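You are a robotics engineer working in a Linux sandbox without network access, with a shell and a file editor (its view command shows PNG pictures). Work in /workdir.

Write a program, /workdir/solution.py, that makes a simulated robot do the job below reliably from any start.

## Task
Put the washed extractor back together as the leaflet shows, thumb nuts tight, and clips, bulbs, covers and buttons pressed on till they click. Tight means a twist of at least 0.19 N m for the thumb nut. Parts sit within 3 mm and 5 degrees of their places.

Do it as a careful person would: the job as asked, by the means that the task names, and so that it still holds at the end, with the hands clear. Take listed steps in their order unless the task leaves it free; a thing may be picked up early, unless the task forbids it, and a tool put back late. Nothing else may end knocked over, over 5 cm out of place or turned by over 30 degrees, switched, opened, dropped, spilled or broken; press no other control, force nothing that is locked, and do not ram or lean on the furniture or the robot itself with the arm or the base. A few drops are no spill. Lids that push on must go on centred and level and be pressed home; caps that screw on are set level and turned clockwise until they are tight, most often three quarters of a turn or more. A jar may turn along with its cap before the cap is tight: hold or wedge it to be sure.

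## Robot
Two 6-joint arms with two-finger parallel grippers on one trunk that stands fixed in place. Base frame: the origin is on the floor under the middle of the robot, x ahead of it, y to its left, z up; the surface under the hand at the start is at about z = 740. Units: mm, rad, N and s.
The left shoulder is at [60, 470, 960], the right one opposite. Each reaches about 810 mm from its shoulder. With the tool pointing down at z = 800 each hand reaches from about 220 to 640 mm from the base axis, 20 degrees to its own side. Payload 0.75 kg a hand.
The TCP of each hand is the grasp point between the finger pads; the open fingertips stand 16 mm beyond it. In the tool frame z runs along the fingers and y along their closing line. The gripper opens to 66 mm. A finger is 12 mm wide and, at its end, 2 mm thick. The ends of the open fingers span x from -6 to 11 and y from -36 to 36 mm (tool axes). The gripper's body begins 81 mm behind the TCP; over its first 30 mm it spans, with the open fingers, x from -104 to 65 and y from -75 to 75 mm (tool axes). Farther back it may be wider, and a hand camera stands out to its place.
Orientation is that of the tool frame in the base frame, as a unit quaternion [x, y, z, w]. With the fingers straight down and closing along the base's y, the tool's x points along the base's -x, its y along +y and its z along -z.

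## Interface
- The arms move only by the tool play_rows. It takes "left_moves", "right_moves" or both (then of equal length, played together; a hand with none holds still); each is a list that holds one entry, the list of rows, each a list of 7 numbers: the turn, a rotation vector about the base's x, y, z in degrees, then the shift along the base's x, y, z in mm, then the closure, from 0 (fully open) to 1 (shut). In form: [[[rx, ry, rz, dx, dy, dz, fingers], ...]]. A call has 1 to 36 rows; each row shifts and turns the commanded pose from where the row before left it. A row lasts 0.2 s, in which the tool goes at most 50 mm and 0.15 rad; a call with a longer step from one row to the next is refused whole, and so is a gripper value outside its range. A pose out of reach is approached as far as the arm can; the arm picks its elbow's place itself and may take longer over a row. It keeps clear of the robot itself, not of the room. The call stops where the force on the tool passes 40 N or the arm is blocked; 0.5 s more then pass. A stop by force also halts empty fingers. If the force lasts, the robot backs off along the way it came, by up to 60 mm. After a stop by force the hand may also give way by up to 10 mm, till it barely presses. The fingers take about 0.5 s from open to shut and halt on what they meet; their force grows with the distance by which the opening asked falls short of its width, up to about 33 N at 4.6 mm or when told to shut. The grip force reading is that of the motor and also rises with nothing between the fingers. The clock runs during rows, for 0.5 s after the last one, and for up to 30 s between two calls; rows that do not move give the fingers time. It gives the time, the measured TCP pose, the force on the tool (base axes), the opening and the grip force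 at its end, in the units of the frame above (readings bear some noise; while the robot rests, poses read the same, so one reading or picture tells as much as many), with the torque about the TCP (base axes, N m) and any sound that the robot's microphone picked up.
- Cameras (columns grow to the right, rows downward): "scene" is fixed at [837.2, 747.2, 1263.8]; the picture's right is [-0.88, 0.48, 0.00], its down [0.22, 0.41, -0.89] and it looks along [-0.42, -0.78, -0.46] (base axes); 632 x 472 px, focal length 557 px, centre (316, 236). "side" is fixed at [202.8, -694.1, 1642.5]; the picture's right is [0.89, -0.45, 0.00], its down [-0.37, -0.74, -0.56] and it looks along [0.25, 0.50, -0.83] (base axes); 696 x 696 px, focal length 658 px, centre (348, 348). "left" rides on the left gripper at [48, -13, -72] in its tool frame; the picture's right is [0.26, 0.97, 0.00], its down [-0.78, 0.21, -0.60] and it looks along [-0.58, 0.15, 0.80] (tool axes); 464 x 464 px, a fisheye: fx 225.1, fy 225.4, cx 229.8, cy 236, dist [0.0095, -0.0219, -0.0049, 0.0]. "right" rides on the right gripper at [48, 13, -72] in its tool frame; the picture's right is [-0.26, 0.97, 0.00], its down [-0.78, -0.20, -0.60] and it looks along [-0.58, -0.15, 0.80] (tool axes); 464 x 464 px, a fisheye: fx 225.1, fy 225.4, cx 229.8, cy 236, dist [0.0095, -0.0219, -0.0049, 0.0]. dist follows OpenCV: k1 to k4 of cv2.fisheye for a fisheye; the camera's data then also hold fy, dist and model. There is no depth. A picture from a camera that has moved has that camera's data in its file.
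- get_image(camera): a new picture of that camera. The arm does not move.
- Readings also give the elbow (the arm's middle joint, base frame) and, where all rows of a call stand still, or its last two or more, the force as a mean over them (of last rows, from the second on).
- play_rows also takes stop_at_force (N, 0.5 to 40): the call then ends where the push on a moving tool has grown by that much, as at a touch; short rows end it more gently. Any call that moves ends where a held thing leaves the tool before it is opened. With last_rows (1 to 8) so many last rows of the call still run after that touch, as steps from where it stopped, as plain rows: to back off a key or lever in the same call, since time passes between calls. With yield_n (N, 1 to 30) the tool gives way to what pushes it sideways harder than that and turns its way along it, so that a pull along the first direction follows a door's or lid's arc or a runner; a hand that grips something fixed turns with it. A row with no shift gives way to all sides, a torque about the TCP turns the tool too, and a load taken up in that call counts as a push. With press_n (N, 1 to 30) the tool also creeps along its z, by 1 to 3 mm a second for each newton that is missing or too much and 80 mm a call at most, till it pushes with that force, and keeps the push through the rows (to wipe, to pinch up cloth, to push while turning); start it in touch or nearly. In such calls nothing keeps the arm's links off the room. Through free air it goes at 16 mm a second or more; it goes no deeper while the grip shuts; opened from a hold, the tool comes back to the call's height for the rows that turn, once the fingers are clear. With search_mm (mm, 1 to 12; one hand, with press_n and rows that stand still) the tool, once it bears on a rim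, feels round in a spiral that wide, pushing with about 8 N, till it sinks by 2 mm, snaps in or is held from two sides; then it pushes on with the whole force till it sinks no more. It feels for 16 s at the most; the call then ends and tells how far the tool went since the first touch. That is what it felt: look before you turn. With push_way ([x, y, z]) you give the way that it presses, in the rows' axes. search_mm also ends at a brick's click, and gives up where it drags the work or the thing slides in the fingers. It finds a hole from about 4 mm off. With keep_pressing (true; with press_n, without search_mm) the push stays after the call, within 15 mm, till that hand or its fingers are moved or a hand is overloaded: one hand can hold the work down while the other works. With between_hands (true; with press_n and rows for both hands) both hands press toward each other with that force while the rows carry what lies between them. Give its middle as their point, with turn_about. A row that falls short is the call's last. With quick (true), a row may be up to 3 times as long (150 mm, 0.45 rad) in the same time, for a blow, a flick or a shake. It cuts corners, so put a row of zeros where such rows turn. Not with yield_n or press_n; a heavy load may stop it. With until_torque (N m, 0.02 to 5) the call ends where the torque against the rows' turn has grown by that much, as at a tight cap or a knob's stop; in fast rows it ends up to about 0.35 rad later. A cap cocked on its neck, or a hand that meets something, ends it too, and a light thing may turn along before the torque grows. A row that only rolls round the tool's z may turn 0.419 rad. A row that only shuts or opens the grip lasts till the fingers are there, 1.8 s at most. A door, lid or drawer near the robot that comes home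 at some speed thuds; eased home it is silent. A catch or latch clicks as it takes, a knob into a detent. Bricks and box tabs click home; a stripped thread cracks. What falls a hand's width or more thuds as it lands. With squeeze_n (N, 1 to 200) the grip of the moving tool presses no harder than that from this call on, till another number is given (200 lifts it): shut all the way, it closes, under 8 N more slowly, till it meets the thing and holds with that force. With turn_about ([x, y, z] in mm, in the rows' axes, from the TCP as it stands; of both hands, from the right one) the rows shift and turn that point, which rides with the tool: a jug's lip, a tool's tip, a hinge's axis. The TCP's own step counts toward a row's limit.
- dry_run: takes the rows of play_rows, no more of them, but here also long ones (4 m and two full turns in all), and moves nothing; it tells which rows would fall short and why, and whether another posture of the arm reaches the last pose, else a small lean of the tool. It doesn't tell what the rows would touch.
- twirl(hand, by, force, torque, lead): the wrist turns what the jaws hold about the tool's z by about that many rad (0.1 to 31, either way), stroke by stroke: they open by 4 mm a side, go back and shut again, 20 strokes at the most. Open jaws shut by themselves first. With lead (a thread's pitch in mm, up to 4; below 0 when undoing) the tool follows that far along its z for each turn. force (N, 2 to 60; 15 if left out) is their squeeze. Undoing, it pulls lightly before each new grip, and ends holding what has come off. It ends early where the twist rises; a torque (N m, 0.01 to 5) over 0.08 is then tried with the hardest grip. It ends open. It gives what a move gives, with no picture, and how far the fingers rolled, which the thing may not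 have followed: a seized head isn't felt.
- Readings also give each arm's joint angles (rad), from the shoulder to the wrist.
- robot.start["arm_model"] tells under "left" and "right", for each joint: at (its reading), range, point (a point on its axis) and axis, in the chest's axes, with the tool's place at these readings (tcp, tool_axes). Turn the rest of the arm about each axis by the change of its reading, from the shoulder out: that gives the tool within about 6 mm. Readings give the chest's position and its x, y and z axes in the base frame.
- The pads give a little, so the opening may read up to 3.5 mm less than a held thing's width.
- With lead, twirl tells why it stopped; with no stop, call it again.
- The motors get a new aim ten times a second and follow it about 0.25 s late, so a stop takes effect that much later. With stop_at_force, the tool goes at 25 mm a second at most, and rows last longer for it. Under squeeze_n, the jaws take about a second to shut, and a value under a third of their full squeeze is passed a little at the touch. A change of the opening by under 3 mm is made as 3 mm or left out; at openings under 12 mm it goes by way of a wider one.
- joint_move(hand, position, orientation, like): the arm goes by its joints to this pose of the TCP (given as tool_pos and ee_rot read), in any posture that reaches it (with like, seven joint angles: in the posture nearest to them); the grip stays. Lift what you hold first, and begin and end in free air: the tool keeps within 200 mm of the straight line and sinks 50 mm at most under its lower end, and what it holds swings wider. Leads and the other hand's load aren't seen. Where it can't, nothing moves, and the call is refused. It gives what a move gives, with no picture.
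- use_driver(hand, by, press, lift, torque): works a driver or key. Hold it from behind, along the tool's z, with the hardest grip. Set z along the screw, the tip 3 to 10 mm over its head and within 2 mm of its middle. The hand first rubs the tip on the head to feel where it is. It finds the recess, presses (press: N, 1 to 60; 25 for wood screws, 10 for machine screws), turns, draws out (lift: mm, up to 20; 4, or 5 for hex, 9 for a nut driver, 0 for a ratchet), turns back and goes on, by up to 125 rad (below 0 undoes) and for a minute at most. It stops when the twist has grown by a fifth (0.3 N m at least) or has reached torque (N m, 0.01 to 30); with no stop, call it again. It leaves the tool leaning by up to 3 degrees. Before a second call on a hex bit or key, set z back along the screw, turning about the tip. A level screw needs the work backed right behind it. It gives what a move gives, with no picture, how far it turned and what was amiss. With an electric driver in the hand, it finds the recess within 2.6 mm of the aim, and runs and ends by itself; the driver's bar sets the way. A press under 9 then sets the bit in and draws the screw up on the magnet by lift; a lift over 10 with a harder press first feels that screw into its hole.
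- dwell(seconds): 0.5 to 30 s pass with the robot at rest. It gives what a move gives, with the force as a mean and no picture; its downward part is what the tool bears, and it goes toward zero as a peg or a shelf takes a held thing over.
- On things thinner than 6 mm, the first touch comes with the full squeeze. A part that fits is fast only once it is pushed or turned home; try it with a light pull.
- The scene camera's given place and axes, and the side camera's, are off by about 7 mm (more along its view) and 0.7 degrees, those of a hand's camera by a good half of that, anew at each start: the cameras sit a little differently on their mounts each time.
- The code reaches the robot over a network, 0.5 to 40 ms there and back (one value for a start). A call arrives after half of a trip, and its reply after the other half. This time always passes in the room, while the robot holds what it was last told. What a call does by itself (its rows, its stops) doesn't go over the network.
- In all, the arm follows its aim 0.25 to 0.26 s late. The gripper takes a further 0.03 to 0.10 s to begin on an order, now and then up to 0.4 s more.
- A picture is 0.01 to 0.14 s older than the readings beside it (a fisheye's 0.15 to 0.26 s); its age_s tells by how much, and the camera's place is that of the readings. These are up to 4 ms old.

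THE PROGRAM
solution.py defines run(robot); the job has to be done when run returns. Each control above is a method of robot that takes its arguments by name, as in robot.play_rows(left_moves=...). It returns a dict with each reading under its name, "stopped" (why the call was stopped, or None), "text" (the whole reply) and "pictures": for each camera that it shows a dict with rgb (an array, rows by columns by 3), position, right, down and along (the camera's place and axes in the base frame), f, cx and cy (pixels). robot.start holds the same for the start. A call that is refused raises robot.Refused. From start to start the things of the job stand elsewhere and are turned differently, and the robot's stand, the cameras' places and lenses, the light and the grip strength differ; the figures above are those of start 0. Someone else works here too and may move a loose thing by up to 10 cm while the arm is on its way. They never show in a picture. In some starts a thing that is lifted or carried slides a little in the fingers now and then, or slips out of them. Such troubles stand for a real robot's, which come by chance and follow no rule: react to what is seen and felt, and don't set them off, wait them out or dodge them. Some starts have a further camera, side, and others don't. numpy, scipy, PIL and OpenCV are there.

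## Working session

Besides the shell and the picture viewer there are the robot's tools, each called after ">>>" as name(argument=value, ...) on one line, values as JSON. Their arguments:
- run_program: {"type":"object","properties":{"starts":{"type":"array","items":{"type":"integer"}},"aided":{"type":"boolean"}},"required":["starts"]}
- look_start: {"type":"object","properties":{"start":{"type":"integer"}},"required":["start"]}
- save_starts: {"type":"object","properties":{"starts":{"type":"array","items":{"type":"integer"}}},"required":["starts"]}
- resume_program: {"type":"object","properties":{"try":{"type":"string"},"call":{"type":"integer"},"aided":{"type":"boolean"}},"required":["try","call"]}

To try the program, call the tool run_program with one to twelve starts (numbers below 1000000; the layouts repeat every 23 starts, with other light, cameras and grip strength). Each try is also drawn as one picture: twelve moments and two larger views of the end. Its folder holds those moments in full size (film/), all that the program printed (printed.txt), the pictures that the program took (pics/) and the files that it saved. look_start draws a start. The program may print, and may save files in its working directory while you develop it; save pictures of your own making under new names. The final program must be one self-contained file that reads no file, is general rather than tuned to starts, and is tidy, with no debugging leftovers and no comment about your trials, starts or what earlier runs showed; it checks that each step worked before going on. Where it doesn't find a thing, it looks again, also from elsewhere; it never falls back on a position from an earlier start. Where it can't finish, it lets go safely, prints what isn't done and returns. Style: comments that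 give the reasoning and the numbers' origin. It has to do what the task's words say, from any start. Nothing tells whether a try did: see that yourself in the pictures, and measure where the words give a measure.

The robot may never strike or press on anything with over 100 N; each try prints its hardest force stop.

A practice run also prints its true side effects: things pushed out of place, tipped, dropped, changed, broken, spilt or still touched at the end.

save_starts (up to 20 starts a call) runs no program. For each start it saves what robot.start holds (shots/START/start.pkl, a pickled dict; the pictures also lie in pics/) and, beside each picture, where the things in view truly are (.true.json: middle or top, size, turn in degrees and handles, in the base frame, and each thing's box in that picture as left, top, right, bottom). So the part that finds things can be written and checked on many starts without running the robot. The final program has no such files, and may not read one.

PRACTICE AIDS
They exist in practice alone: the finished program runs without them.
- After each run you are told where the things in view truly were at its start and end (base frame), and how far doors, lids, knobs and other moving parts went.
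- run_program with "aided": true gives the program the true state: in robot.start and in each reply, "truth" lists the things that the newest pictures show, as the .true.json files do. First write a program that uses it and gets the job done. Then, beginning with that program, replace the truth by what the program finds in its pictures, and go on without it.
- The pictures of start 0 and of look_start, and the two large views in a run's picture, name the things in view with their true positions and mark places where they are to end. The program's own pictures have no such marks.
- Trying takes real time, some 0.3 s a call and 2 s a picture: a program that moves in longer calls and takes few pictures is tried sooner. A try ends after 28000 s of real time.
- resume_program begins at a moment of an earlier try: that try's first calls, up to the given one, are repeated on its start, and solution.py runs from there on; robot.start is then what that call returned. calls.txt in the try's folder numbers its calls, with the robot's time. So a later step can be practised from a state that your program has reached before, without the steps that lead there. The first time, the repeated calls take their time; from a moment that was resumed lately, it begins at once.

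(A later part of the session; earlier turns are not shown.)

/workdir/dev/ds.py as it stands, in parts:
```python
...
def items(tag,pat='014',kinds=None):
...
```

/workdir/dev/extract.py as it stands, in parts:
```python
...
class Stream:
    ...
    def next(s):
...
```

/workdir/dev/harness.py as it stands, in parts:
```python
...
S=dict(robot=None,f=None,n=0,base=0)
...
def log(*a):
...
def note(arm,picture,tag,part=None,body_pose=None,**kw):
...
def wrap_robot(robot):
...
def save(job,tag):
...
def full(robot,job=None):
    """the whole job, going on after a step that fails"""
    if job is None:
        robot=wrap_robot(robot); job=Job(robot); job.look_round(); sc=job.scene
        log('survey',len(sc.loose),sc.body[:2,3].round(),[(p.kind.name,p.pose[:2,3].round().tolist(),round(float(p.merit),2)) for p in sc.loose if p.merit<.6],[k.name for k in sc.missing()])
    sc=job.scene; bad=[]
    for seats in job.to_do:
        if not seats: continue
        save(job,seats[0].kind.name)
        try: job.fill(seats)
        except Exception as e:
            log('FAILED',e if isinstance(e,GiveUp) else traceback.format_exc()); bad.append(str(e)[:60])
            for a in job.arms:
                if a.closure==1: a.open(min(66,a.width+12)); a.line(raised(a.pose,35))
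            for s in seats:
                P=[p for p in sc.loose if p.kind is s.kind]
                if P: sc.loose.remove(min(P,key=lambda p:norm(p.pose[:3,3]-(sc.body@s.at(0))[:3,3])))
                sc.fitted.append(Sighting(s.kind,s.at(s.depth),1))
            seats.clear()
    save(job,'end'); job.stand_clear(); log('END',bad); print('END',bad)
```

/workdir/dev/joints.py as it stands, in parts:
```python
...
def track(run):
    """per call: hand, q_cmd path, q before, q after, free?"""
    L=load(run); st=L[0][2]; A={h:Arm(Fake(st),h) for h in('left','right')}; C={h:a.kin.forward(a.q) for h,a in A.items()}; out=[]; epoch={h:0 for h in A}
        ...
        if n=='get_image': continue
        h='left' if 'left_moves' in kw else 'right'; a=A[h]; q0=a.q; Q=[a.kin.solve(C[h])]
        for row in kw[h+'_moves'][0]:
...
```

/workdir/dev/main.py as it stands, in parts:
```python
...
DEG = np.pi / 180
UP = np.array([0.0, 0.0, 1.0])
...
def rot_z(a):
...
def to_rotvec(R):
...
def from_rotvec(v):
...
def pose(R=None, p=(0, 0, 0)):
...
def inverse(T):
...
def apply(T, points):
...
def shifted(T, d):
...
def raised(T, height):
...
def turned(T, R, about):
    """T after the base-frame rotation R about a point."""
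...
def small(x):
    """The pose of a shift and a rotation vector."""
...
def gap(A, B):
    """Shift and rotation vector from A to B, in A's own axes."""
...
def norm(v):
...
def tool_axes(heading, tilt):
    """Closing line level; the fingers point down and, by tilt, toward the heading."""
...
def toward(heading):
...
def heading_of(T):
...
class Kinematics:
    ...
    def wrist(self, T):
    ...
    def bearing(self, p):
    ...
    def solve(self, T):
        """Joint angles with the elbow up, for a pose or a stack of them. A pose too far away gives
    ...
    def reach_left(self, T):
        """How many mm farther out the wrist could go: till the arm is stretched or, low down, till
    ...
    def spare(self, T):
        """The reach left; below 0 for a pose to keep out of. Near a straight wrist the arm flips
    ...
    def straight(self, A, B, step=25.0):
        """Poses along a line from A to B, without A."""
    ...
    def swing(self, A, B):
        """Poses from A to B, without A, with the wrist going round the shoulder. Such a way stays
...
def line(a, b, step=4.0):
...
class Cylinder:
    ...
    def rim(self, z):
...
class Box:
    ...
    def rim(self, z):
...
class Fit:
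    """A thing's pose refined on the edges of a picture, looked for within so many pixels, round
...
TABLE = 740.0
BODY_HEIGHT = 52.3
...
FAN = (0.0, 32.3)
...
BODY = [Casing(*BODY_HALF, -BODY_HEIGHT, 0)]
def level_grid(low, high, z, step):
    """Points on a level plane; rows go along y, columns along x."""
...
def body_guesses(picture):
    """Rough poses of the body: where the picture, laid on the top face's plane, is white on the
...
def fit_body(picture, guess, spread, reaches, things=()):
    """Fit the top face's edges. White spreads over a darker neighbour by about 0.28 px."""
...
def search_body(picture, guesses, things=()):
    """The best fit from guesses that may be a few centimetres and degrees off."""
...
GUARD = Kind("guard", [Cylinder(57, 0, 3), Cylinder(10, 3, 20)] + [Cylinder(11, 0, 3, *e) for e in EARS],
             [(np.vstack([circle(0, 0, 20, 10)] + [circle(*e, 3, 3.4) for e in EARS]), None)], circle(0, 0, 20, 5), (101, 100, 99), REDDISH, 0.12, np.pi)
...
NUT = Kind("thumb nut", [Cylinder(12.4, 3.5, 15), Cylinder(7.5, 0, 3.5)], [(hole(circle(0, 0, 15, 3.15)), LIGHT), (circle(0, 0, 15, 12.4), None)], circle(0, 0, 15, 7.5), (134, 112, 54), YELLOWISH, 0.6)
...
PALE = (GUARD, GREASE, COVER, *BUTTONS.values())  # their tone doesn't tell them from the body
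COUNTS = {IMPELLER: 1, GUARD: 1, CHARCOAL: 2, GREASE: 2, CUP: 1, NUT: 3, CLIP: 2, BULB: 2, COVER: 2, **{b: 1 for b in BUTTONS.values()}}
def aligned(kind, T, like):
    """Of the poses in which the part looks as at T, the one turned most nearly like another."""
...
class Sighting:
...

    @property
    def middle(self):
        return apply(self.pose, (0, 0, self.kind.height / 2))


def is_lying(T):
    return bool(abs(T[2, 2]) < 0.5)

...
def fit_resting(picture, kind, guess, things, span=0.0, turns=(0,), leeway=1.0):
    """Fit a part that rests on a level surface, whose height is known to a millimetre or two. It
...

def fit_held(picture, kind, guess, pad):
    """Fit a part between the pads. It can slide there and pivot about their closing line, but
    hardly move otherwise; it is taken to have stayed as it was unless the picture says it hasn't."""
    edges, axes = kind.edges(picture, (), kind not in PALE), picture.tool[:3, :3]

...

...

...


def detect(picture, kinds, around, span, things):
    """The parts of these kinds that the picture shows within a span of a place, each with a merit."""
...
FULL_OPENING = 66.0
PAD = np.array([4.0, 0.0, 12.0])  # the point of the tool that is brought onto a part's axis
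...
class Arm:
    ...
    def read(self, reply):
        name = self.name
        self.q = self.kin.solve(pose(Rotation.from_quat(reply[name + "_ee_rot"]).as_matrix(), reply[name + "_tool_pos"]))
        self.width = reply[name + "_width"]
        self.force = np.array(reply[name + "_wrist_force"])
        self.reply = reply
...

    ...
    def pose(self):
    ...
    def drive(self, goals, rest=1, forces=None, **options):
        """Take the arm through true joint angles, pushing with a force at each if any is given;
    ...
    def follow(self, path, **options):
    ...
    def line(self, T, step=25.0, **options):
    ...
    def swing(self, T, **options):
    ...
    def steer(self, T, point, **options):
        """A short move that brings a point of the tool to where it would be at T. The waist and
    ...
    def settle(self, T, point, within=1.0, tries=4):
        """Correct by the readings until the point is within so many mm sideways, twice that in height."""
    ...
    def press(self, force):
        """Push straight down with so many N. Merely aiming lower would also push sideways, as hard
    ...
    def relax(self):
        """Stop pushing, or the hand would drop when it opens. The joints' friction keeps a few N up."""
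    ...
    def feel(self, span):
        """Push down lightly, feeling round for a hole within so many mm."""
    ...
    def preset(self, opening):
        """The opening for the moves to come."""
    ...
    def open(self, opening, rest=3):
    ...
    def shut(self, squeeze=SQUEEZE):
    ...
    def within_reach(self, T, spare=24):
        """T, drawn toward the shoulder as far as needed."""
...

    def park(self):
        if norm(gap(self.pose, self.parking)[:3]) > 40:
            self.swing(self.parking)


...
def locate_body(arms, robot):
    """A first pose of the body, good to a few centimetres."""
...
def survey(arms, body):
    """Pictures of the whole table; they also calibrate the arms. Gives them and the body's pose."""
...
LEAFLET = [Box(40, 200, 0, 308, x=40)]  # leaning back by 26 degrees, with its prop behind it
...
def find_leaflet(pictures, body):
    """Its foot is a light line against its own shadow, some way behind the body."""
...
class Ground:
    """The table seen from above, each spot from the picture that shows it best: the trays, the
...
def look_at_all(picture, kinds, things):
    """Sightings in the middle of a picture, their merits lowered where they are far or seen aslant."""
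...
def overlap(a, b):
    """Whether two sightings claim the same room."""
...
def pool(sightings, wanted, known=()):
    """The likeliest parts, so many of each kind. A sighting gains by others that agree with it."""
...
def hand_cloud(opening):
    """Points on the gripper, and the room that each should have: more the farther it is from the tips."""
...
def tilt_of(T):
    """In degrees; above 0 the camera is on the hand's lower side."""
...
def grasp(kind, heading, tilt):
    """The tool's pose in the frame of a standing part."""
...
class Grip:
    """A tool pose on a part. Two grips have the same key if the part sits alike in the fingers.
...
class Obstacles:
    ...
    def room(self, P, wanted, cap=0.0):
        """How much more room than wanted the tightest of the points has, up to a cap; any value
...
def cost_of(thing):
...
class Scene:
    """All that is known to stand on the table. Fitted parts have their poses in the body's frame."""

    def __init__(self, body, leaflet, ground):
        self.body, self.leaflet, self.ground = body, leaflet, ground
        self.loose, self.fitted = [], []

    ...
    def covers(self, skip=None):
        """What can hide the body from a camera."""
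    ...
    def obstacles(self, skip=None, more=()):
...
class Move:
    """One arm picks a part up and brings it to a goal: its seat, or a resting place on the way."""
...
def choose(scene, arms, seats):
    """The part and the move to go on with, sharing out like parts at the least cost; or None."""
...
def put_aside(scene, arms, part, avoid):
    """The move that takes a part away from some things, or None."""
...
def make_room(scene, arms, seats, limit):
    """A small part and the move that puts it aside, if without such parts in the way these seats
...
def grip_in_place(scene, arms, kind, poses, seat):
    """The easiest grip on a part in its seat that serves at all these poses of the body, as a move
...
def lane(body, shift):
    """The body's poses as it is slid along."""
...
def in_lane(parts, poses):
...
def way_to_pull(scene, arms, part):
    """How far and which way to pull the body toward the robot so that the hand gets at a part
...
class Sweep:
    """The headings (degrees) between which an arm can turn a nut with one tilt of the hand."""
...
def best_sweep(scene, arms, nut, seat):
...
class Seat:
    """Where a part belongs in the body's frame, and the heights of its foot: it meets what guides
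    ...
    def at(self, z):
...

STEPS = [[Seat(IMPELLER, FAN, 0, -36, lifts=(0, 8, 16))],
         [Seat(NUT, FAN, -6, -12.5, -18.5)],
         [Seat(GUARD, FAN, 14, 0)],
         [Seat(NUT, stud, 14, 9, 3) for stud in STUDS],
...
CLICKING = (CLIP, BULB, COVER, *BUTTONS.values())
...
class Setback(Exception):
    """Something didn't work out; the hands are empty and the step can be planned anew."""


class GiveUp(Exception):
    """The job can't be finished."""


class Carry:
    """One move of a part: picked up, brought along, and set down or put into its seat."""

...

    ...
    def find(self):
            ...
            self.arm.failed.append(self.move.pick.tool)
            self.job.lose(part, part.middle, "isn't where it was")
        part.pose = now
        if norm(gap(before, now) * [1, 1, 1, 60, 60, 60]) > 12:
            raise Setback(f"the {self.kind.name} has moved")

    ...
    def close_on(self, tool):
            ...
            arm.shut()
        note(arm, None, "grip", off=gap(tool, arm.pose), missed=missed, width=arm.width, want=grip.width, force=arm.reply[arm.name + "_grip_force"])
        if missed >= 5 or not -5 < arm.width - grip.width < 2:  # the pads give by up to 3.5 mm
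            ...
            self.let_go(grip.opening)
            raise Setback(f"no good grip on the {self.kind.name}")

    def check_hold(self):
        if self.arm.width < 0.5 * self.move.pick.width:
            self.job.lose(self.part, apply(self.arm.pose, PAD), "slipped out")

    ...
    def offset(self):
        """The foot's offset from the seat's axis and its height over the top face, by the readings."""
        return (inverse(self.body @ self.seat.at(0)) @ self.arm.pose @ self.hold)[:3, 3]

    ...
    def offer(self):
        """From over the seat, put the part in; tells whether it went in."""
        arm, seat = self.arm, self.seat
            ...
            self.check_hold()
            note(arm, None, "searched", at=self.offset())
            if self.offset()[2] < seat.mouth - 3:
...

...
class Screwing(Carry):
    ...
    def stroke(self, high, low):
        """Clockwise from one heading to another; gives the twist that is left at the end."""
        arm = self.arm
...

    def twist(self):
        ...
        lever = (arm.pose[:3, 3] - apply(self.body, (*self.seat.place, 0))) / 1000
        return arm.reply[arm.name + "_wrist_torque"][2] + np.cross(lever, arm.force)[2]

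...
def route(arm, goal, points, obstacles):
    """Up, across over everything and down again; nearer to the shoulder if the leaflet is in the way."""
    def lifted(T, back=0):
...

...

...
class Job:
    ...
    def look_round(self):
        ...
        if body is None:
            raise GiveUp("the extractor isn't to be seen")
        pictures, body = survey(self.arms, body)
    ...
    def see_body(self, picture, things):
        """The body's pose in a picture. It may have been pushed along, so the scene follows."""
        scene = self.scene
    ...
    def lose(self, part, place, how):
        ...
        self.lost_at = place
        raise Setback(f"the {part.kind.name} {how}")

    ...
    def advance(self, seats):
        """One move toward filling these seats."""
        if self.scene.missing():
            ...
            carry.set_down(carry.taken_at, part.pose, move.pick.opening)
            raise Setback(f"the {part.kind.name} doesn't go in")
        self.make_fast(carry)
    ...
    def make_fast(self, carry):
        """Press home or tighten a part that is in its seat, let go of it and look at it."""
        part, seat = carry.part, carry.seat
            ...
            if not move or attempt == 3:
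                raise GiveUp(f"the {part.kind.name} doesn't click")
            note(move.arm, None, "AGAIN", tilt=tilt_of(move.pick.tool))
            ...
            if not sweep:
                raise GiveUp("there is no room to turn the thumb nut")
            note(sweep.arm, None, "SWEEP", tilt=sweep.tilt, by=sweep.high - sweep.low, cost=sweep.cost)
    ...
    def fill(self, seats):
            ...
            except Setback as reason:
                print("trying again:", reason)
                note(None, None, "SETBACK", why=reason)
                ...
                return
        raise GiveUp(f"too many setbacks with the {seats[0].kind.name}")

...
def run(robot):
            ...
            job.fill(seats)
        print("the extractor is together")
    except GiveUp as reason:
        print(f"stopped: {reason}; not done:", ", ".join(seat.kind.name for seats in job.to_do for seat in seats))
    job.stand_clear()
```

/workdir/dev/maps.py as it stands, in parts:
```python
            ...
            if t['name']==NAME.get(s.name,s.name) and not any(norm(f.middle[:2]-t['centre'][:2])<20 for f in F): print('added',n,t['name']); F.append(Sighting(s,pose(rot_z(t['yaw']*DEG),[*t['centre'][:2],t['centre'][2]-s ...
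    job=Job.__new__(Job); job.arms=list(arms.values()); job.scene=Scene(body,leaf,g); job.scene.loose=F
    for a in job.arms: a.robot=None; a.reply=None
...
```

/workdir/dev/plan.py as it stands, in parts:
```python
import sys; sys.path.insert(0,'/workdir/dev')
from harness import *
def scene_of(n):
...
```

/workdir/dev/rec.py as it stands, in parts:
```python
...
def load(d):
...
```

```bash
cd /workdir && cat > src/80_carry.py <<'E'
# ----------------------------------------------------------------------------------------------
# Handling one part
# ----------------------------------------------------------------------------------------------

class Setback(Exception):
    """Something didn't work out; the hands are empty and the step can be planned anew."""


class GiveUp(Exception):
    """The job can't be finished."""


class Carry:
    """One move of a part: picked up, brought along, and set down or put into its seat."""

    def __init__(self, job, part, move):
        self.job, self.scene, self.part, self.kind = job, job.scene, part, part.kind
        self.move, self.arm, self.seat = move, move.arm, move.seat
        self.body = job.scene.body  # as this arm sees it, which makes up for the errors of its readings
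        self.hold = None  # the part's pose in the tool frame
        self.bias = np.zeros(3)  # added to the aim after the part has caught on one side of its seat

    # ---- taking

    def find(self, span):
        """Look for the loose part within so many mm of where it was last seen, then round about."""
        part, picture, things = self.part, self.arm.look(), self.scene.things(self.part)
        turns = [a + b for a in range(-20, 21, 10) for b in (0, 180)] if is_lying(part.pose) else range(-10, 11, 5)
        seen = fit_resting(picture, self.kind, part.pose, things, span, turns, leeway=3)
        if seen.merit < 0.6:
            others = [p for p in self.scene.loose if p is not part and p.kind is self.kind]
            near = [s for s in detect(picture, [self.kind], part.middle, 160, things) if s.merit > 0.45 and not any(overlap(s, p) for p in others)]
            seen = max([seen, *near], key=lambda s: s.merit)
        before, now = part.pose, aligned(self.kind, seen.pose, part.pose)
        note(self.arm, picture, "find", (self.kind, seen.pose), merit=seen.merit, moved=gap(before, now))
        if seen.merit < 0.35:
            self.arm.failed.append(self.move.pick.tool)
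            self.job.lose(part, part.middle, "isn't where it was")
        part.pose = now
        if norm(gap(before, now) * [1, 1, 1, 60, 60, 60]) > 14:
            raise Setback(f"the {self.kind.name} has moved")

    def pick(self):
        arm, part, grip = self.arm, self.part, self.move.pick
        aim = inverse(part.pose) @ grip.tool
        arm.preset(grip.opening)
        self.job.travel(arm, raised(grip.tool, 75))
        self.find(12)
        arm.line(raised(part.pose @ aim, 28))
        arm.settle(raised(part.pose @ aim, 28), PAD, 3.0, 1)
        self.find(6)
        self.close_on(part.pose @ aim)
        self.taken_at = arm.pose
        arm.line(raised(arm.pose, 26))
        self.check_hold()

    def take_in_place(self, z):
        """Grip the part where it stands in its seat, at this height."""
        arm, grip = self.arm, self.move.pick
        arm.preset(grip.opening)
        self.job.travel(arm, raised(grip.tool, 35))
        self.inspect(z)
        tool = self.body @ self.seat.at(z) @ inverse(self.move.goal) @ grip.tool
        arm.steer(raised(tool, 15), PAD)
        self.close_on(tool, self.body @ self.seat.at(z))

    def close_on(self, tool, T=None):
        """Grip the part, which is at T or where it was last seen."""
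        arm, grip = self.arm, self.move.pick
        arm.steer(tool, PAD)
        arm.settle(tool, PAD, 1.0, 3)
        straightened = turned(self.part.pose if T is None else T, rot_z(grip.askew), apply(tool, PAD))
        self.hold = inverse(tool) @ straightened
        self.hold[[0, 2], 3] = (inverse(arm.pose) @ straightened)[[0, 2], 3]  # the pads centre it along y
        missed = norm(apply(tool, PAD) - apply(arm.pose, PAD))
        if missed < 5:
            arm.shut()
        note(arm, None, "grip", off=gap(tool, arm.pose), missed=missed, width=arm.width, want=grip.width)
        if missed >= 5 or not -5 < arm.width - grip.width < 2 + 12 * abs(grip.askew):  # the pads give by up to 3.5 mm
            arm.failed.append(grip.tool)
            self.let_go(grip.opening)
            raise Setback(f"no good grip on the {self.kind.name}")

    def check_hold(self):
        if self.arm.width < 0.5 * self.move.pick.width:
            self.job.lose(self.part, apply(self.arm.pose, PAD), "slipped out")

    def let_go(self, opening):
        self.arm.open(opening)
        self.arm.line(raised(self.arm.pose, 35))

    # ---- carrying

    def bring(self, tool):
        self.job.travel(self.arm, tool, apply(self.hold, self.kind.rims[::3, :3]), self.part)
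        self.check_hold()

    def look(self):
        """The part's pose in the fingers and the body's, from one picture; gives the angle by
        which the part has pivoted since the last look."""
        picture, before = self.arm.look(), self.hold
        fit = fit_held(picture, self.kind, picture.tool @ before, apply(picture.tool, PAD), [(BODY, self.body)])
        self.hold = inverse(picture.tool) @ fit.pose
        turn = to_rotvec(self.hold[:3, :3] @ before[:3, :3].T)
        note(self.arm, picture, "sight", (self.kind, fit.pose), held=fit.support, slid=np.r_[apply(self.hold @ inverse(before), PAD) - PAD, turn], w=self.arm.width)
        if self.seat:
            self.body = self.job.see_body(picture, [(self.kind.solids, fit.pose)] + self.scene.covers(self.part))
        return abs(turn[1])

    def allows(self, tool):
        """Whether the hand can get to a pose that differs from the planned one."""
        points = hand_cloud(round(self.move.pick.width))[0]
        return self.arm.kin.spare(tool) >= 0 and self.scene.obstacles(self.part).room(apply(tool, points), -1) >= 0

    def set_down(self, planned, goal, opening):
        """Leave the part at a resting place; level, if the hand can lean as that needs."""
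        arm, middle = self.arm, (0, 0, self.kind.height / 2)
        self.bring(raised(planned, 30))
        self.look()
        tool = aligned(self.kind, goal, planned @ self.hold) @ inverse(self.hold)
        if not self.allows(tool):
            tool = shifted(planned, apply(goal, middle) - apply(planned @ self.hold, middle))
            tool = raised(tool, apply(goal, self.kind.rims[:, :3])[:, 2].min() - apply(tool @ self.hold, self.kind.rims[:, :3])[:, 2].min())
        arm.steer(raised(tool, 8), PAD)
        arm.settle(raised(tool, 8), PAD, 2.0, 1)
        for _ in range(2):  # a little too low, so that the part doesn't drop when the fingers open
            arm.steer(raised(tool, -2), PAD)
        note(arm, None, "rest", off=gap(tool, arm.pose), lean=np.degrees(gap(planned, tool)[3:]))
        self.check_hold()
        self.part.pose = shifted(goal, (apply(arm.pose @ self.hold, middle) - apply(goal, middle)) * [1, 1, 0])
        self.let_go(opening)

    # ---- fitting

    def tool_at(self, z):
        seat = shifted(self.body @ self.seat.at(z), self.bias)
        return aligned(self.kind, seat, self.move.place.tool @ self.hold) @ inverse(self.hold)

    def offset(self):
        """The foot's offset from the seat's axis and its height over the top face, by the readings."""
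        return (inverse(self.body @ self.seat.at(0)) @ self.arm.pose @ self.hold)[:3, 3]

    def aim(self, z, within=None, tries=0):
        if self.arm.steer(self.tool_at(z), self.hold[:3, 3], rest=2):
            self.arm.settle(self.tool_at(z), self.hold[:3, 3], within, tries)
        self.check_hold()

    def lower(self, depth):
        """Go down step by step, steering, till the part is at a depth or stops; tells which."""
        z = self.offset()[2]
        while z > depth + 1.5:
            before, aim = z, max(z - (10 if z < self.seat.mouth - 11 else 5), depth - 1.5)
            self.aim(aim)
            z = self.offset()[2]
            note(self.arm, None, "lower", at=self.offset())
            if before - z < min(2.5, 0.5 * (before - aim)):
                break
        return z < depth + 2

    def caught(self):
        """Whether one end of a wide part has caught on its seat's rim. The hand doesn't feel that,
        as the part pivots in the fingers. The next aim is then nearer to the other end."""
        if self.kind.radius < 25 or self.look() < 2.5 * DEG:
            return False
        away = (self.arm.pose @ self.hold)[:3, 2] * [1, 1, 0]
        self.bias = self.bias + 1.5 * away / (norm(away) + 1e-9)
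        return True

    def offer(self):
        """From over the seat, put the part in; tells whether it went in."""
        arm, seat = self.arm, self.seat
        depth = seat.rest + self.move.place.lift
        self.aim(seat.mouth + 3, 0.8, 4)
        note(arm, None, "offered", at=self.offset(), bias=self.bias)
        self.lower(max(depth, seat.mouth - 5))
        if self.caught():
            return False
        if not self.lower(depth) or self.kind is NUT:  # a nut has to sit square on its thread
            arm.feel(3)
            self.check_hold()
            note(arm, None, "searched", at=self.offset())
            if self.offset()[2] < seat.mouth - 3:
                self.lower(depth)
        if self.clicked:
            return True
        if self.caught():
            return False
        off = self.offset()
        return seat.depth - 4 < off[2] < depth + 2.5 and norm(off[:2]) < 4.5

    def insert(self):
        """Tells whether the part went into its seat."""
        arm, seat = self.arm, self.seat
        self.bring(self.tool_at(seat.mouth + 30))
        self.look()
        arm.sounds = ""
        for attempt in range(4):
            if attempt:
                arm.line(raised(arm.pose, seat.mouth + 10 - self.offset()[2]))
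            if not self.allows(self.tool_at(seat.rest + self.move.place.lift)):
                break
            self.aim(seat.mouth + 12, 2.0, 2)
            self.look()
            if self.offer():
                return True
        arm.failed.append(self.move.place.tool)
        return False

    @property
    def clicked(self):
        return self.arm.sounds.rfind("snap") > self.arm.sounds.rfind("pop")

    def press_home(self):
        """Push fits take up to 30 N; the joints' friction eats a few."""
        for force in (20, 27, 33):
            if not self.clicked:
                self.arm.press(force)
                note(self.arm, None, "pressed", by=force, at=self.offset(), F=self.arm.force, w=self.arm.width)
        self.arm.relax()
        note(self.arm, None, "relaxed", at=self.offset(), F=self.arm.force)

    def inspect(self, z):
        """See the part in its seat, at about this height; gives the height seen, or None if the
        part doesn't sit there."""
        picture, kind, seat = self.arm.look(), self.kind, self.seat
        others = self.scene.covers(self.part)
        self.body = self.job.see_body(picture, [(kind.solids, self.body @ seat.at(z))] + others)
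        guess, edges = self.body @ seat.at(z), kind.edges(picture, [(BODY, self.body)] + others, kind not in PALE)
        fit = Fit(picture, guess, edges, (6, 4, 3, 2), guess, [1, 1, 4, 0.01, 0.01, 0.02], doubt=0.3)
        height = (inverse(self.body) @ fit.pose)[2, 3]
        note(self.arm, picture, "inspect", (kind, fit.pose), self.body, at=gap(guess, fit.pose)[:3], want=float(z), sup=fit.support, n=fit.count, truth=guess)
        return height if fit.support > 0.3 else None


class Screwing(Carry):
    """Turning a thumb nut down, stroke by stroke. Its thread has a pitch of 1 mm and six turns."""

    def __init__(self, job, nut, sweep, seat):
        super().__init__(job, nut, Move(sweep.arm, Grip(0, None, 0), Grip(0, None, 0), None, seat))
        self.sweep, self.z, self.heading = sweep, seat.rest, sweep.high
        self.hold = inverse(grasp(NUT, 0, sweep.tilt))

    def tool(self, heading, z):
        return pose(rot_z(heading * DEG), apply(self.body, (*self.seat.place, z))) @ inverse(self.hold)

    def turn_to(self, heading, push=0.0):
        count = int(abs(heading - self.heading) / 8) + 2
        self.arm.follow([self.tool(h, self.z - push) for h in np.linspace(self.heading, heading, count)[1:]])
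        self.heading = heading

    def stroke(self, high, low):
        """Clockwise from one heading to another; gives the twist that is left at the end."""
        arm = self.arm
        self.turn_to(high)
        arm.settle(self.tool(high, self.z), PAD, 0.8, 2)
        before = self.offset()
        arm.shut()
        start = self.twist()
        self.z = max(self.seat.depth, self.z - (high - low) / 360)
        self.turn_to(low, 1.0)
        twist = self.twist()
        note(arm, None, "stroke", by=high - low, before=before, after=self.offset(), start=start, twist=twist, F=arm.force, w=arm.width, truth=self.body @ self.seat.at(0))
        arm.open(Sweep.OPENING, 2)
        note(arm, None, "free", twist=self.twist())
        return twist

    def twist(self):
        """The torque on the hand about the nut's axis, N m."""
        arm = self.arm
        lever = (arm.pose[:3, 3] - apply(self.body, (*self.seat.place, 0))) / 1000
        return arm.reply[arm.name + "_wrist_torque"][2] + np.cross(lever, arm.force)[2]

    def tighten(self):
        arm, sweep, seat = self.arm, self.sweep, self.seat
        arm.preset(Sweep.OPENING)
        self.job.travel(arm, raised(self.tool(sweep.high, self.z), 35))
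        self.inspect(self.z)
        arm.steer(raised(self.tool(sweep.high, self.z), 15), PAD)
        arm.steer(self.tool(sweep.high, self.z), PAD)
        middle, done = (sweep.high + sweep.low) / 2, 0.0
        while done < 7 * 360:
            half = min(sweep.high - middle, max(22.5, (5.6 * 360 - done) / 2))
            self.stroke(middle + half, middle - half)
            done += 2 * half
        self.let_go(Sweep.OPENING)
        self.inspect(seat.depth)


class Pulling(Carry):
    """Sliding the body over the table by the knob of its guard."""

    def slide(self, shift):
        """The arm is too soft to follow a line under load, so the force that it takes is fed
        forward, and corrected by how far each step gets."""
        arm, way, force = self.arm, shift / norm(shift), 6.0
        self.take_in_place(self.seat.depth)
        start = arm.pose
        for _ in range(int(norm(shift) / 2) + 10):
            gone = (arm.pose[:3, 3] - start[:3, 3]) @ way
            if gone > norm(shift) - 3:
                break
            ahead = shifted(start, (gone + 20) * way)
            target = shifted(ahead, 0.7 * (arm.pose[:3, 3] - ahead[:3, 3]) * [1, 1, 0])
            arm.drive([arm.kin.solve(target)], 0, [force * way])
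            step = (arm.pose[:3, 3] - start[:3, 3]) @ way - gone
            note(arm, None, "pull", force=force, step=step, off=arm.pose[:3, 3] - start[:3, 3], turn=np.degrees(gap(start, arm.pose)[3:]), F=arm.force)
            force = np.clip(force + 0.25 * (6 - step), 0, 20)
        arm.relax()
        self.body = self.scene.body = shifted(self.body, (arm.pose[:3, 3] - start[:3, 3]) * [1, 1, 0])
        self.let_go(self.move.pick.opening)
        self.inspect(self.seat.depth)


E
cat > src/90_job.py <<'E'
# ----------------------------------------------------------------------------------------------
# The job
# ----------------------------------------------------------------------------------------------

CRUISE = TABLE + BODY_HEIGHT + 62  # over the lamp covers, with room for the arm's sag
NO_LOAD = np.zeros((0, 3))


def route(arm, goal, points, obstacles):
    """Up, across over everything and down again; nearer to the shoulder if the leaflet is in the way."""
    def lifted(T, back=0):
        T = shifted(T, -back * toward(arm.kin.bearing(T[:3, 3])))
        return arm.within_reach(raised(T, max(0, CRUISE - apply(T, points)[:, 2].min())), 2)

    def upright(T):
        return lifted(pose(tool_axes(heading_of(T), 0), arm.kin.shoulder + arm.kin.wrist(T) - arm.kin.hand * UP))

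    best, start = None, arm.pose
    for straighten, back in itertools.product((False, True), (0, 50, 110, 180)):
        ends = [lifted(start, back), lifted(goal, back)]
        stops = [lifted(start), ends[0], *map(upright, ends[:2 * straighten]), ends[1], lifted(goal)]
        across = [lifted(T) for A, B in zip(stops, stops[1:]) if norm(gap(A, B)) > 0.01 for T in arm.kin.swing(A, B)]
        flaws = sum((arm.kin.solve(T)[4] < 10 * DEG) + (obstacles.room(apply(T, points), 12) < 0) for T in across)
        if best is None or flaws < best[0]:
            best = flaws, arm.kin.straight(start, stops[0], 35) + across + arm.kin.straight(stops[-1], goal, 35)
        if not flaws:
            break
    return best[1]


class Job:
    def __init__(self, robot):
        self.robot, self.scene = robot, None
        self.arms = [Arm(robot, name) for name in ("left", "right")]
        self.to_do = [list(seats) for seats in STEPS]
        self.lost_at = None
        self.pulled = np.zeros(3)  # how far the body has been slid from its place

    # ---- moving about

    def go(self, arm, goal, load=NO_LOAD, skip=None):
        points = np.vstack([hand_cloud(max(round(arm.width), 30))[0], load])
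        for _ in range(3):
            if arm.follow(route(arm, arm.within_reach(goal, 0), points, self.scene.obstacles(skip))):
                return

    def stand_clear(self, arms):
        for arm in arms:
            if not arm.parked:
                self.go(arm, arm.parking)

    def travel(self, arm, goal, load=NO_LOAD, skip=None):
        """Only one arm is over the work at a time."""
        self.stand_clear(other for other in self.arms if other is not arm)
        self.go(arm, goal, load, skip)

    # ---- looking

    def look_round(self):
        body = locate_body(self.arms, self.robot)
        if body is None:
            raise GiveUp("the extractor isn't to be seen")
        pictures, body = survey(self.arms, body)
        leaflet = find_leaflet(pictures, body)
        things = [(BODY, body), (LEAFLET, leaflet)]
        parts = pool([s for picture in pictures for s in look_at_all(picture, COUNTS, things)], COUNTS)
        self.scene = Scene(body, leaflet, Ground(pictures, things + [(p.kind.solids, p.pose) for p in parts], parts), parts)

    def see_body(self, picture, things):
        """The body's pose in a picture. It may have been pushed along, so the scene follows."""
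        scene = self.scene
        fit = fit_body(picture, scene.body, [3] * 3 + [0.4 * DEG] * 3, (7, 4, 3, 2, 2), things)
        for guesses in (lambda: [scene.body], lambda: [pose(T[:3, :3], [*T[:2, 3], scene.body[2, 3]]) for T in body_guesses(picture)]):
            if fit.support < 0.55:
                wide = search_body(picture, guesses(), things)
                fit = wide if wide.support > max(0.55, fit.support + 0.15) and wide.count > 0.5 * fit.count else fit
        off = gap(scene.body, fit.pose) * [1, 1, 0, 0, 0, 1]
        note(None, None, "body", sup=fit.support, n=fit.count, off=gap(scene.body, fit.pose))
        if fit.support > 0.55:  # a few mm may be this arm's own error
            scene.body = scene.body @ small(off * (1 if norm(off) > 6 else 0.5))
        return fit.pose

    def lose(self, part, place, how):
        self.scene.loose.remove(part)
        self.lost_at = place
        raise Setback(f"the {part.kind.name} {how}")

    def search(self, kind):
        """Look for missing parts of a kind from spot to spot, first where one was lost."""
        scene = self.scene
        centre = scene.body[:3, 3] if self.lost_at is None else self.lost_at
        spots = sorted(level_grid((330, -560), (640, 561), TABLE + 150, 140).reshape(-1, 3), key=lambda p: norm((p - centre)[:2]))
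        for spot in [np.array([*centre[:2], TABLE + 150])] + spots:
            if kind not in scene.missing():
                return
            arm = min(self.arms, key=lambda arm: norm(spot - arm.kin.shoulder))
            arm.preset(FULL_OPENING)
            tilt = np.interp(norm((spot - arm.kin.shoulder)[:2]), (500, 700), (0, 25)) * DEG
            self.travel(arm, arm.within_reach(pose(tool_axes(arm.kin.bearing(spot), tilt), spot)))
            picture = arm.look()
            found = pool(look_at_all(picture, scene.missing(), scene.things()), scene.missing(), scene.loose)
            note(arm, picture, "search", found and (found[0].kind, found[0].pose), found=[(s.kind.name, s.pose[:3, 3].round().tolist(), round(float(s.merit), 2)) for s in found])
            scene.loose += found

    # ---- working

    def advance(self, seats):
        """One move toward filling these seats."""
        scene, kind = self.scene, seats[0].kind
        for missing in scene.missing() if self.lost_at is None else [kind]:
            self.search(missing)
        chosen = choose(scene, self.arms, seats)
        if cost_of(chosen and chosen[1]) > 200:  # far-fetched
            chosen = make_room(scene, self.arms, seats, cost_of(chosen and chosen[1])) or chosen
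        if not chosen or chosen[1].pick.cost > 110:  # at the very end of the arm's reach, or hemmed in
            if any(self.pull_toward(part) for part in scene.loose if part.kind is kind and (not chosen or part is chosen[0])):
                return
        if not chosen:
            raise GiveUp(f"no {kind.name} is in sight and in reach")
        self.carry_out(*chosen)
        if chosen[1].seat:
            seats.remove(chosen[1].seat)

    def carry_out(self, part, move):
        note(move.arm, None, "MOVE", (part.kind, None), at=part.pose[:3, 3], tilts=np.array([tilt_of(move.pick.tool), tilt_of(move.place.tool)]), cost=move.cost, to="seat" if move.seat else move.goal[:3, 3])
        carry = Carry(self, part, move)
        carry.pick()
        if not move.seat:
            return carry.set_down(move.place.tool, move.goal, move.place.opening)
        if not carry.insert():
            carry.set_down(carry.taken_at, part.pose, move.pick.opening)
            raise Setback(f"the {part.kind.name} doesn't go in")
        self.make_fast(carry)
        self.scene.loose.remove(part)
        self.scene.fitted.append(Sighting(part.kind, move.seat.at(move.seat.depth), 1.0))

    def make_fast(self, carry):
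        """Press home or tighten a part that is in its seat, let go of it and look at it."""
        part, seat = carry.part, carry.seat
        for attempt in range(4):
            if part.kind in CLICKING:
                carry.press_home()
            carry.let_go(carry.move.place.opening)
            carry.inspect(seat.rest)
            part.pose = self.scene.body @ seat.at(seat.rest)
            if part.kind not in CLICKING or carry.clicked:
                break
            move = grip_in_place(self.scene, self.arms, part.kind, [self.scene.body], seat)
            if not move or attempt == 3:
                raise GiveUp(f"the {part.kind.name} doesn't click")
            note(move.arm, None, "AGAIN", tilt=tilt_of(move.pick.tool))
            carry = Carry(self, part, move)
            carry.arm.sounds = ""
            carry.take_in_place(seat.rest)
            if attempt:
                carry.arm.failed.append(move.pick.tool)
                carry.insert()
        if part.kind is NUT:
            sweep = best_sweep(self.scene, self.arms, part, seat)
            if not sweep:
                raise GiveUp("there is no room to turn the thumb nut")
            note(sweep.arm, None, "SWEEP", tilt=sweep.tilt, by=sweep.high - sweep.low, cost=sweep.cost)
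            Screwing(self, part, sweep, seat).tighten()

    def slide_body(self, shift):
        """Put aside what stands in the body's way and slide it along; tells whether that could be done."""
        scene = self.scene
        poses, guard = lane(scene.body, shift), next((part for part in scene.fitted if part.kind is GUARD), None)
        if not guard or not grip_in_place(scene, self.arms, GUARD, poses, GUARD_SEAT):
            return False
        for part in in_lane(scene.loose, poses):
            aside = put_aside(scene, self.arms, part, [(BODY, T) for T in poses])
            if not aside:
                return False
            self.carry_out(part, aside)
        before = scene.body
        note(None, None, "SLIDE", shift=shift)
        Pulling(self, guard, grip_in_place(scene, self.arms, GUARD, poses, GUARD_SEAT)).slide(shift)
        self.pulled = self.pulled + (scene.body - before)[:3, 3]
        note(None, None, "slid", by=gap(before, scene.body), pulled=self.pulled)
        return True

    def pull_toward(self, part):
        """Bring a part that lies behind the body within reach."""
        shift = way_to_pull(self.scene, self.arms, part)
        return shift is not None and self.slide_body(shift)

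    def push_back(self):
        for _ in range(4):
            try:
                if norm(self.pulled) < 20 or not self.slide_body(-self.pulled):
                    break
            except Setback as reason:
                print("trying again:", reason)
        if norm(self.pulled) > 45:
            raise GiveUp("the extractor isn't back in its place")

    def fill(self, seats):
        for _ in range(8 + 4 * len(seats)):
            try:
                self.advance(seats)
            except Setback as reason:
                print("trying again:", reason)
                note(None, None, "SETBACK", why=reason)
            if not seats:
                return
        raise GiveUp(f"too many setbacks with the {seats[0].kind.name}")


def run(robot):
    job = Job(robot)
    try:
        job.look_round()
        for seats in job.to_do:
            job.fill(seats)
        job.push_back()
        print("the extractor is together")
    except GiveUp as reason:
        print(f"stopped: {reason}; not done:", ", ".join(seat.kind.name for seats in job.to_do for seat in seats))
    if job.scene:
        job.stand_clear(job.arms)
E
python3 - <<'E'
import re
def sub(p,a,b):
    s=open(p).read(); assert a in s,(p,a); open(p,'w').write(s.replace(a,b))
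sub('src/72_planner.py','''    def __init__(self, body, leaflet, ground):
        self.body, self.leaflet, self.ground = body, leaflet, ground
        self.loose, self.fitted = [], []''','''    def __init__(self, body, leaflet, ground, loose):
        self.body, self.leaflet, self.ground = body, leaflet, ground
        self.loose, self.fitted = loose, []''')
sub('src/75_steps.py','''STEPS = [[Seat(IMP''','''GUARD_SEAT = Seat(GUARD, FAN, 14, 0)
STEPS = [[Seat(IMP''')
sub('src/75_steps.py','[Seat(GUARD, FAN, 14, 0)],','[GUARD_SEAT],')
sub('src/35_parts.py','def fit_held(picture, kind, guess, pad):','def fit_held(picture, kind, guess, pad, things):')
sub('src/35_parts.py','kind.edges(picture, (), kind not in PALE), picture.tool','kind.edges(picture, things, kind not in PALE), picture.tool')
sub('src/40_arm.py','''    def park(self):
        if norm(gap(self.pose, self.parking)[:3]) > 40:
''','''    @property
    def parked(self):
        return norm(gap(self.pose, self.parking)[:3]) < 40

    def park(self):
        if not self.parked:
''')
sub('dev/maps.py','Scene(body,leaf,g); job.scene.loose=F','Scene(body,leaf,g,F)')
sub('dev/harness.py',"save(job,'end'); job.stand_clear();","save(job,'end')\n    try: job.push_back()\n    except Exception as e: log('FAILED',traceback.format_exc()); bad.append('back')\n    job.stand_clear(job.arms);")
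E
bash tools/build.sh; python3 -m pyflakes dev/main.py 2>&1 | grep -v "'note'" | head; ls dev tools
```

```text
python3.13: No module named pyflakes
dev:
__pycache__
ba_body.py
cal.pkl
calib.py
det.py
dims.py
ds.py
ev_find.py
ev_held.py
exp_009.py
extract.py
harness.py
joints.py
kin.py
main.py
main014.py
maps.py
notes.py
old_80_job.py.txt
parts_data.py
plan.py
rec.py
resurvey.py
sect.py
sv.py
sv2.py
vis.py
why.py

tools:
brief.sh
build.sh
ev.sh
mont.py
truth.py
```

```bash
cd /workdir && cat > dev/fake.py <<'E'
"""kinematic smoke test of the whole job: python3 dev/fake.py LAYOUT..."""
import sys; sys.path.insert(0,'/workdir/dev')
from harness import *
import harness, types
from plan import scene_of
class Fake:
    Refused=RuntimeError
    def __init__(s,n):
        s.start=pickle.load(open(f'/workdir/shots/{n}/start.pkl','rb')); s.cmd={}; s.w={'left':66,'right':66}; s.t=0; s.grip=20; s.short=0
    def reply(s,text=''):
        r=dict(text=text,stopped=None,time_s=s.t)
        for k,T in s.cmd.items(): r.update({k+'_ee_rot':Rotation.from_matrix(T[:3,:3]).as_quat(),k+'_tool_pos':T[:3,3].copy(),k+'_width':s.w[k],k+'_wrist_force':[0,0,0],k+'_wrist_torque':[0,0,.4],k+'_grip_force':0})
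        return r
    def dwell(s,seconds): s.t+=seconds; return s.reply()
    def get_image(s,camera): return dict(pictures={camera:s.start['pictures'][camera]},text='')
    def play_rows(s,**kw):
        k='left' if 'left_moves' in kw else 'right'; rows=kw[k+'_moves'][0]; assert 1<=len(rows)<=36
        for r in rows:
            assert norm(r[:3])*DEG<=.15 and norm(r[3:6])<=50 and 0<=r[6]<=1,r
            T=s.cmd[k]; s.cmd[k]=pose(from_rotvec(np.array(r[:3])*DEG)@T[:3,:3],T[:3,3]+r[3:6]); s.w[k]=s.grip if r[6]==1 else 66*(1-r[6])
            s.short+=s.kin[k].reach_left(s.cmd[k])<-6
        s.t+=.2*len(rows)+.5; return s.reply()
def fitted(T): return types.SimpleNamespace(pose=T,support=1.,count=200)
main.fit_resting=lambda p,k,T,*a,**kw:Sighting(k,T,1.)
main.fit_held=lambda p,k,T,*a:fitted(T)
main.fit_body=lambda p,T,*a:fitted(T)
main.Fit=lambda p,T,*a,**kw:fitted(T)
real=harness.note; main.note=lambda arm,picture,*a,**kw:real(arm,None,*a,**kw)
close=Carry.close_on
def close_on(s,*a): F.grip=s.move.pick.width; close(s,*a)
Carry.close_on=close_on
def press(s,force): s.sounds+='heard: snap'
Arm.press=press
Arm.look=lambda s:(s.read(s.robot.dwell(seconds=.6)),types.SimpleNamespace(tool=s.pose,pose=s.pose@s.mount))[1]
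for n in sys.argv[1:]:
    os.makedirs(f'/tmp/fake{n}',exist_ok=True); os.chdir(f'/tmp/fake{n}'); S['f']=None; t=time.time()
    F=Fake(n); arms,sc=scene_of(n); robot=wrap_robot(F); job=Job(robot); F.kin={a.name:a.kin for a in arms}
    for a,b in zip(job.arms,arms):
        a.kin,a.parking=b.kin,b.parking; F.cmd[a.name]=a.parking; a.dead_band=lambda:np.zeros(6)
    for a in job.arms: a.read(F.reply())
    job.scene=sc; harness.save=lambda *a:None; print(n,end=' '); full(robot,job); print(f'   sim {F.t:.0f} cpu {time.time()-t:.0f} short {F.short}',flush=True)
E
(python3 dev/fake.py 0 4 & python3 dev/fake.py 22 9; wait) 2>&1 | tail -30; grep -h -A12 FAILED /tmp/fake*/notes.txt | head -40
```

```text
0 END []
   sim 1348 cpu 11 short 0
4 END []
   sim 1454 cpu 13 short 0
22 END []
   sim 1527 cpu 33 short 0
9 END []
   sim 1495 cpu 22 short 0
```

```bash
cd /workdir && cat solution.py
```

```text
import sys; sys.path.insert(0,'/workdir/dev')
from harness import *
def run(robot): full(robot)
```

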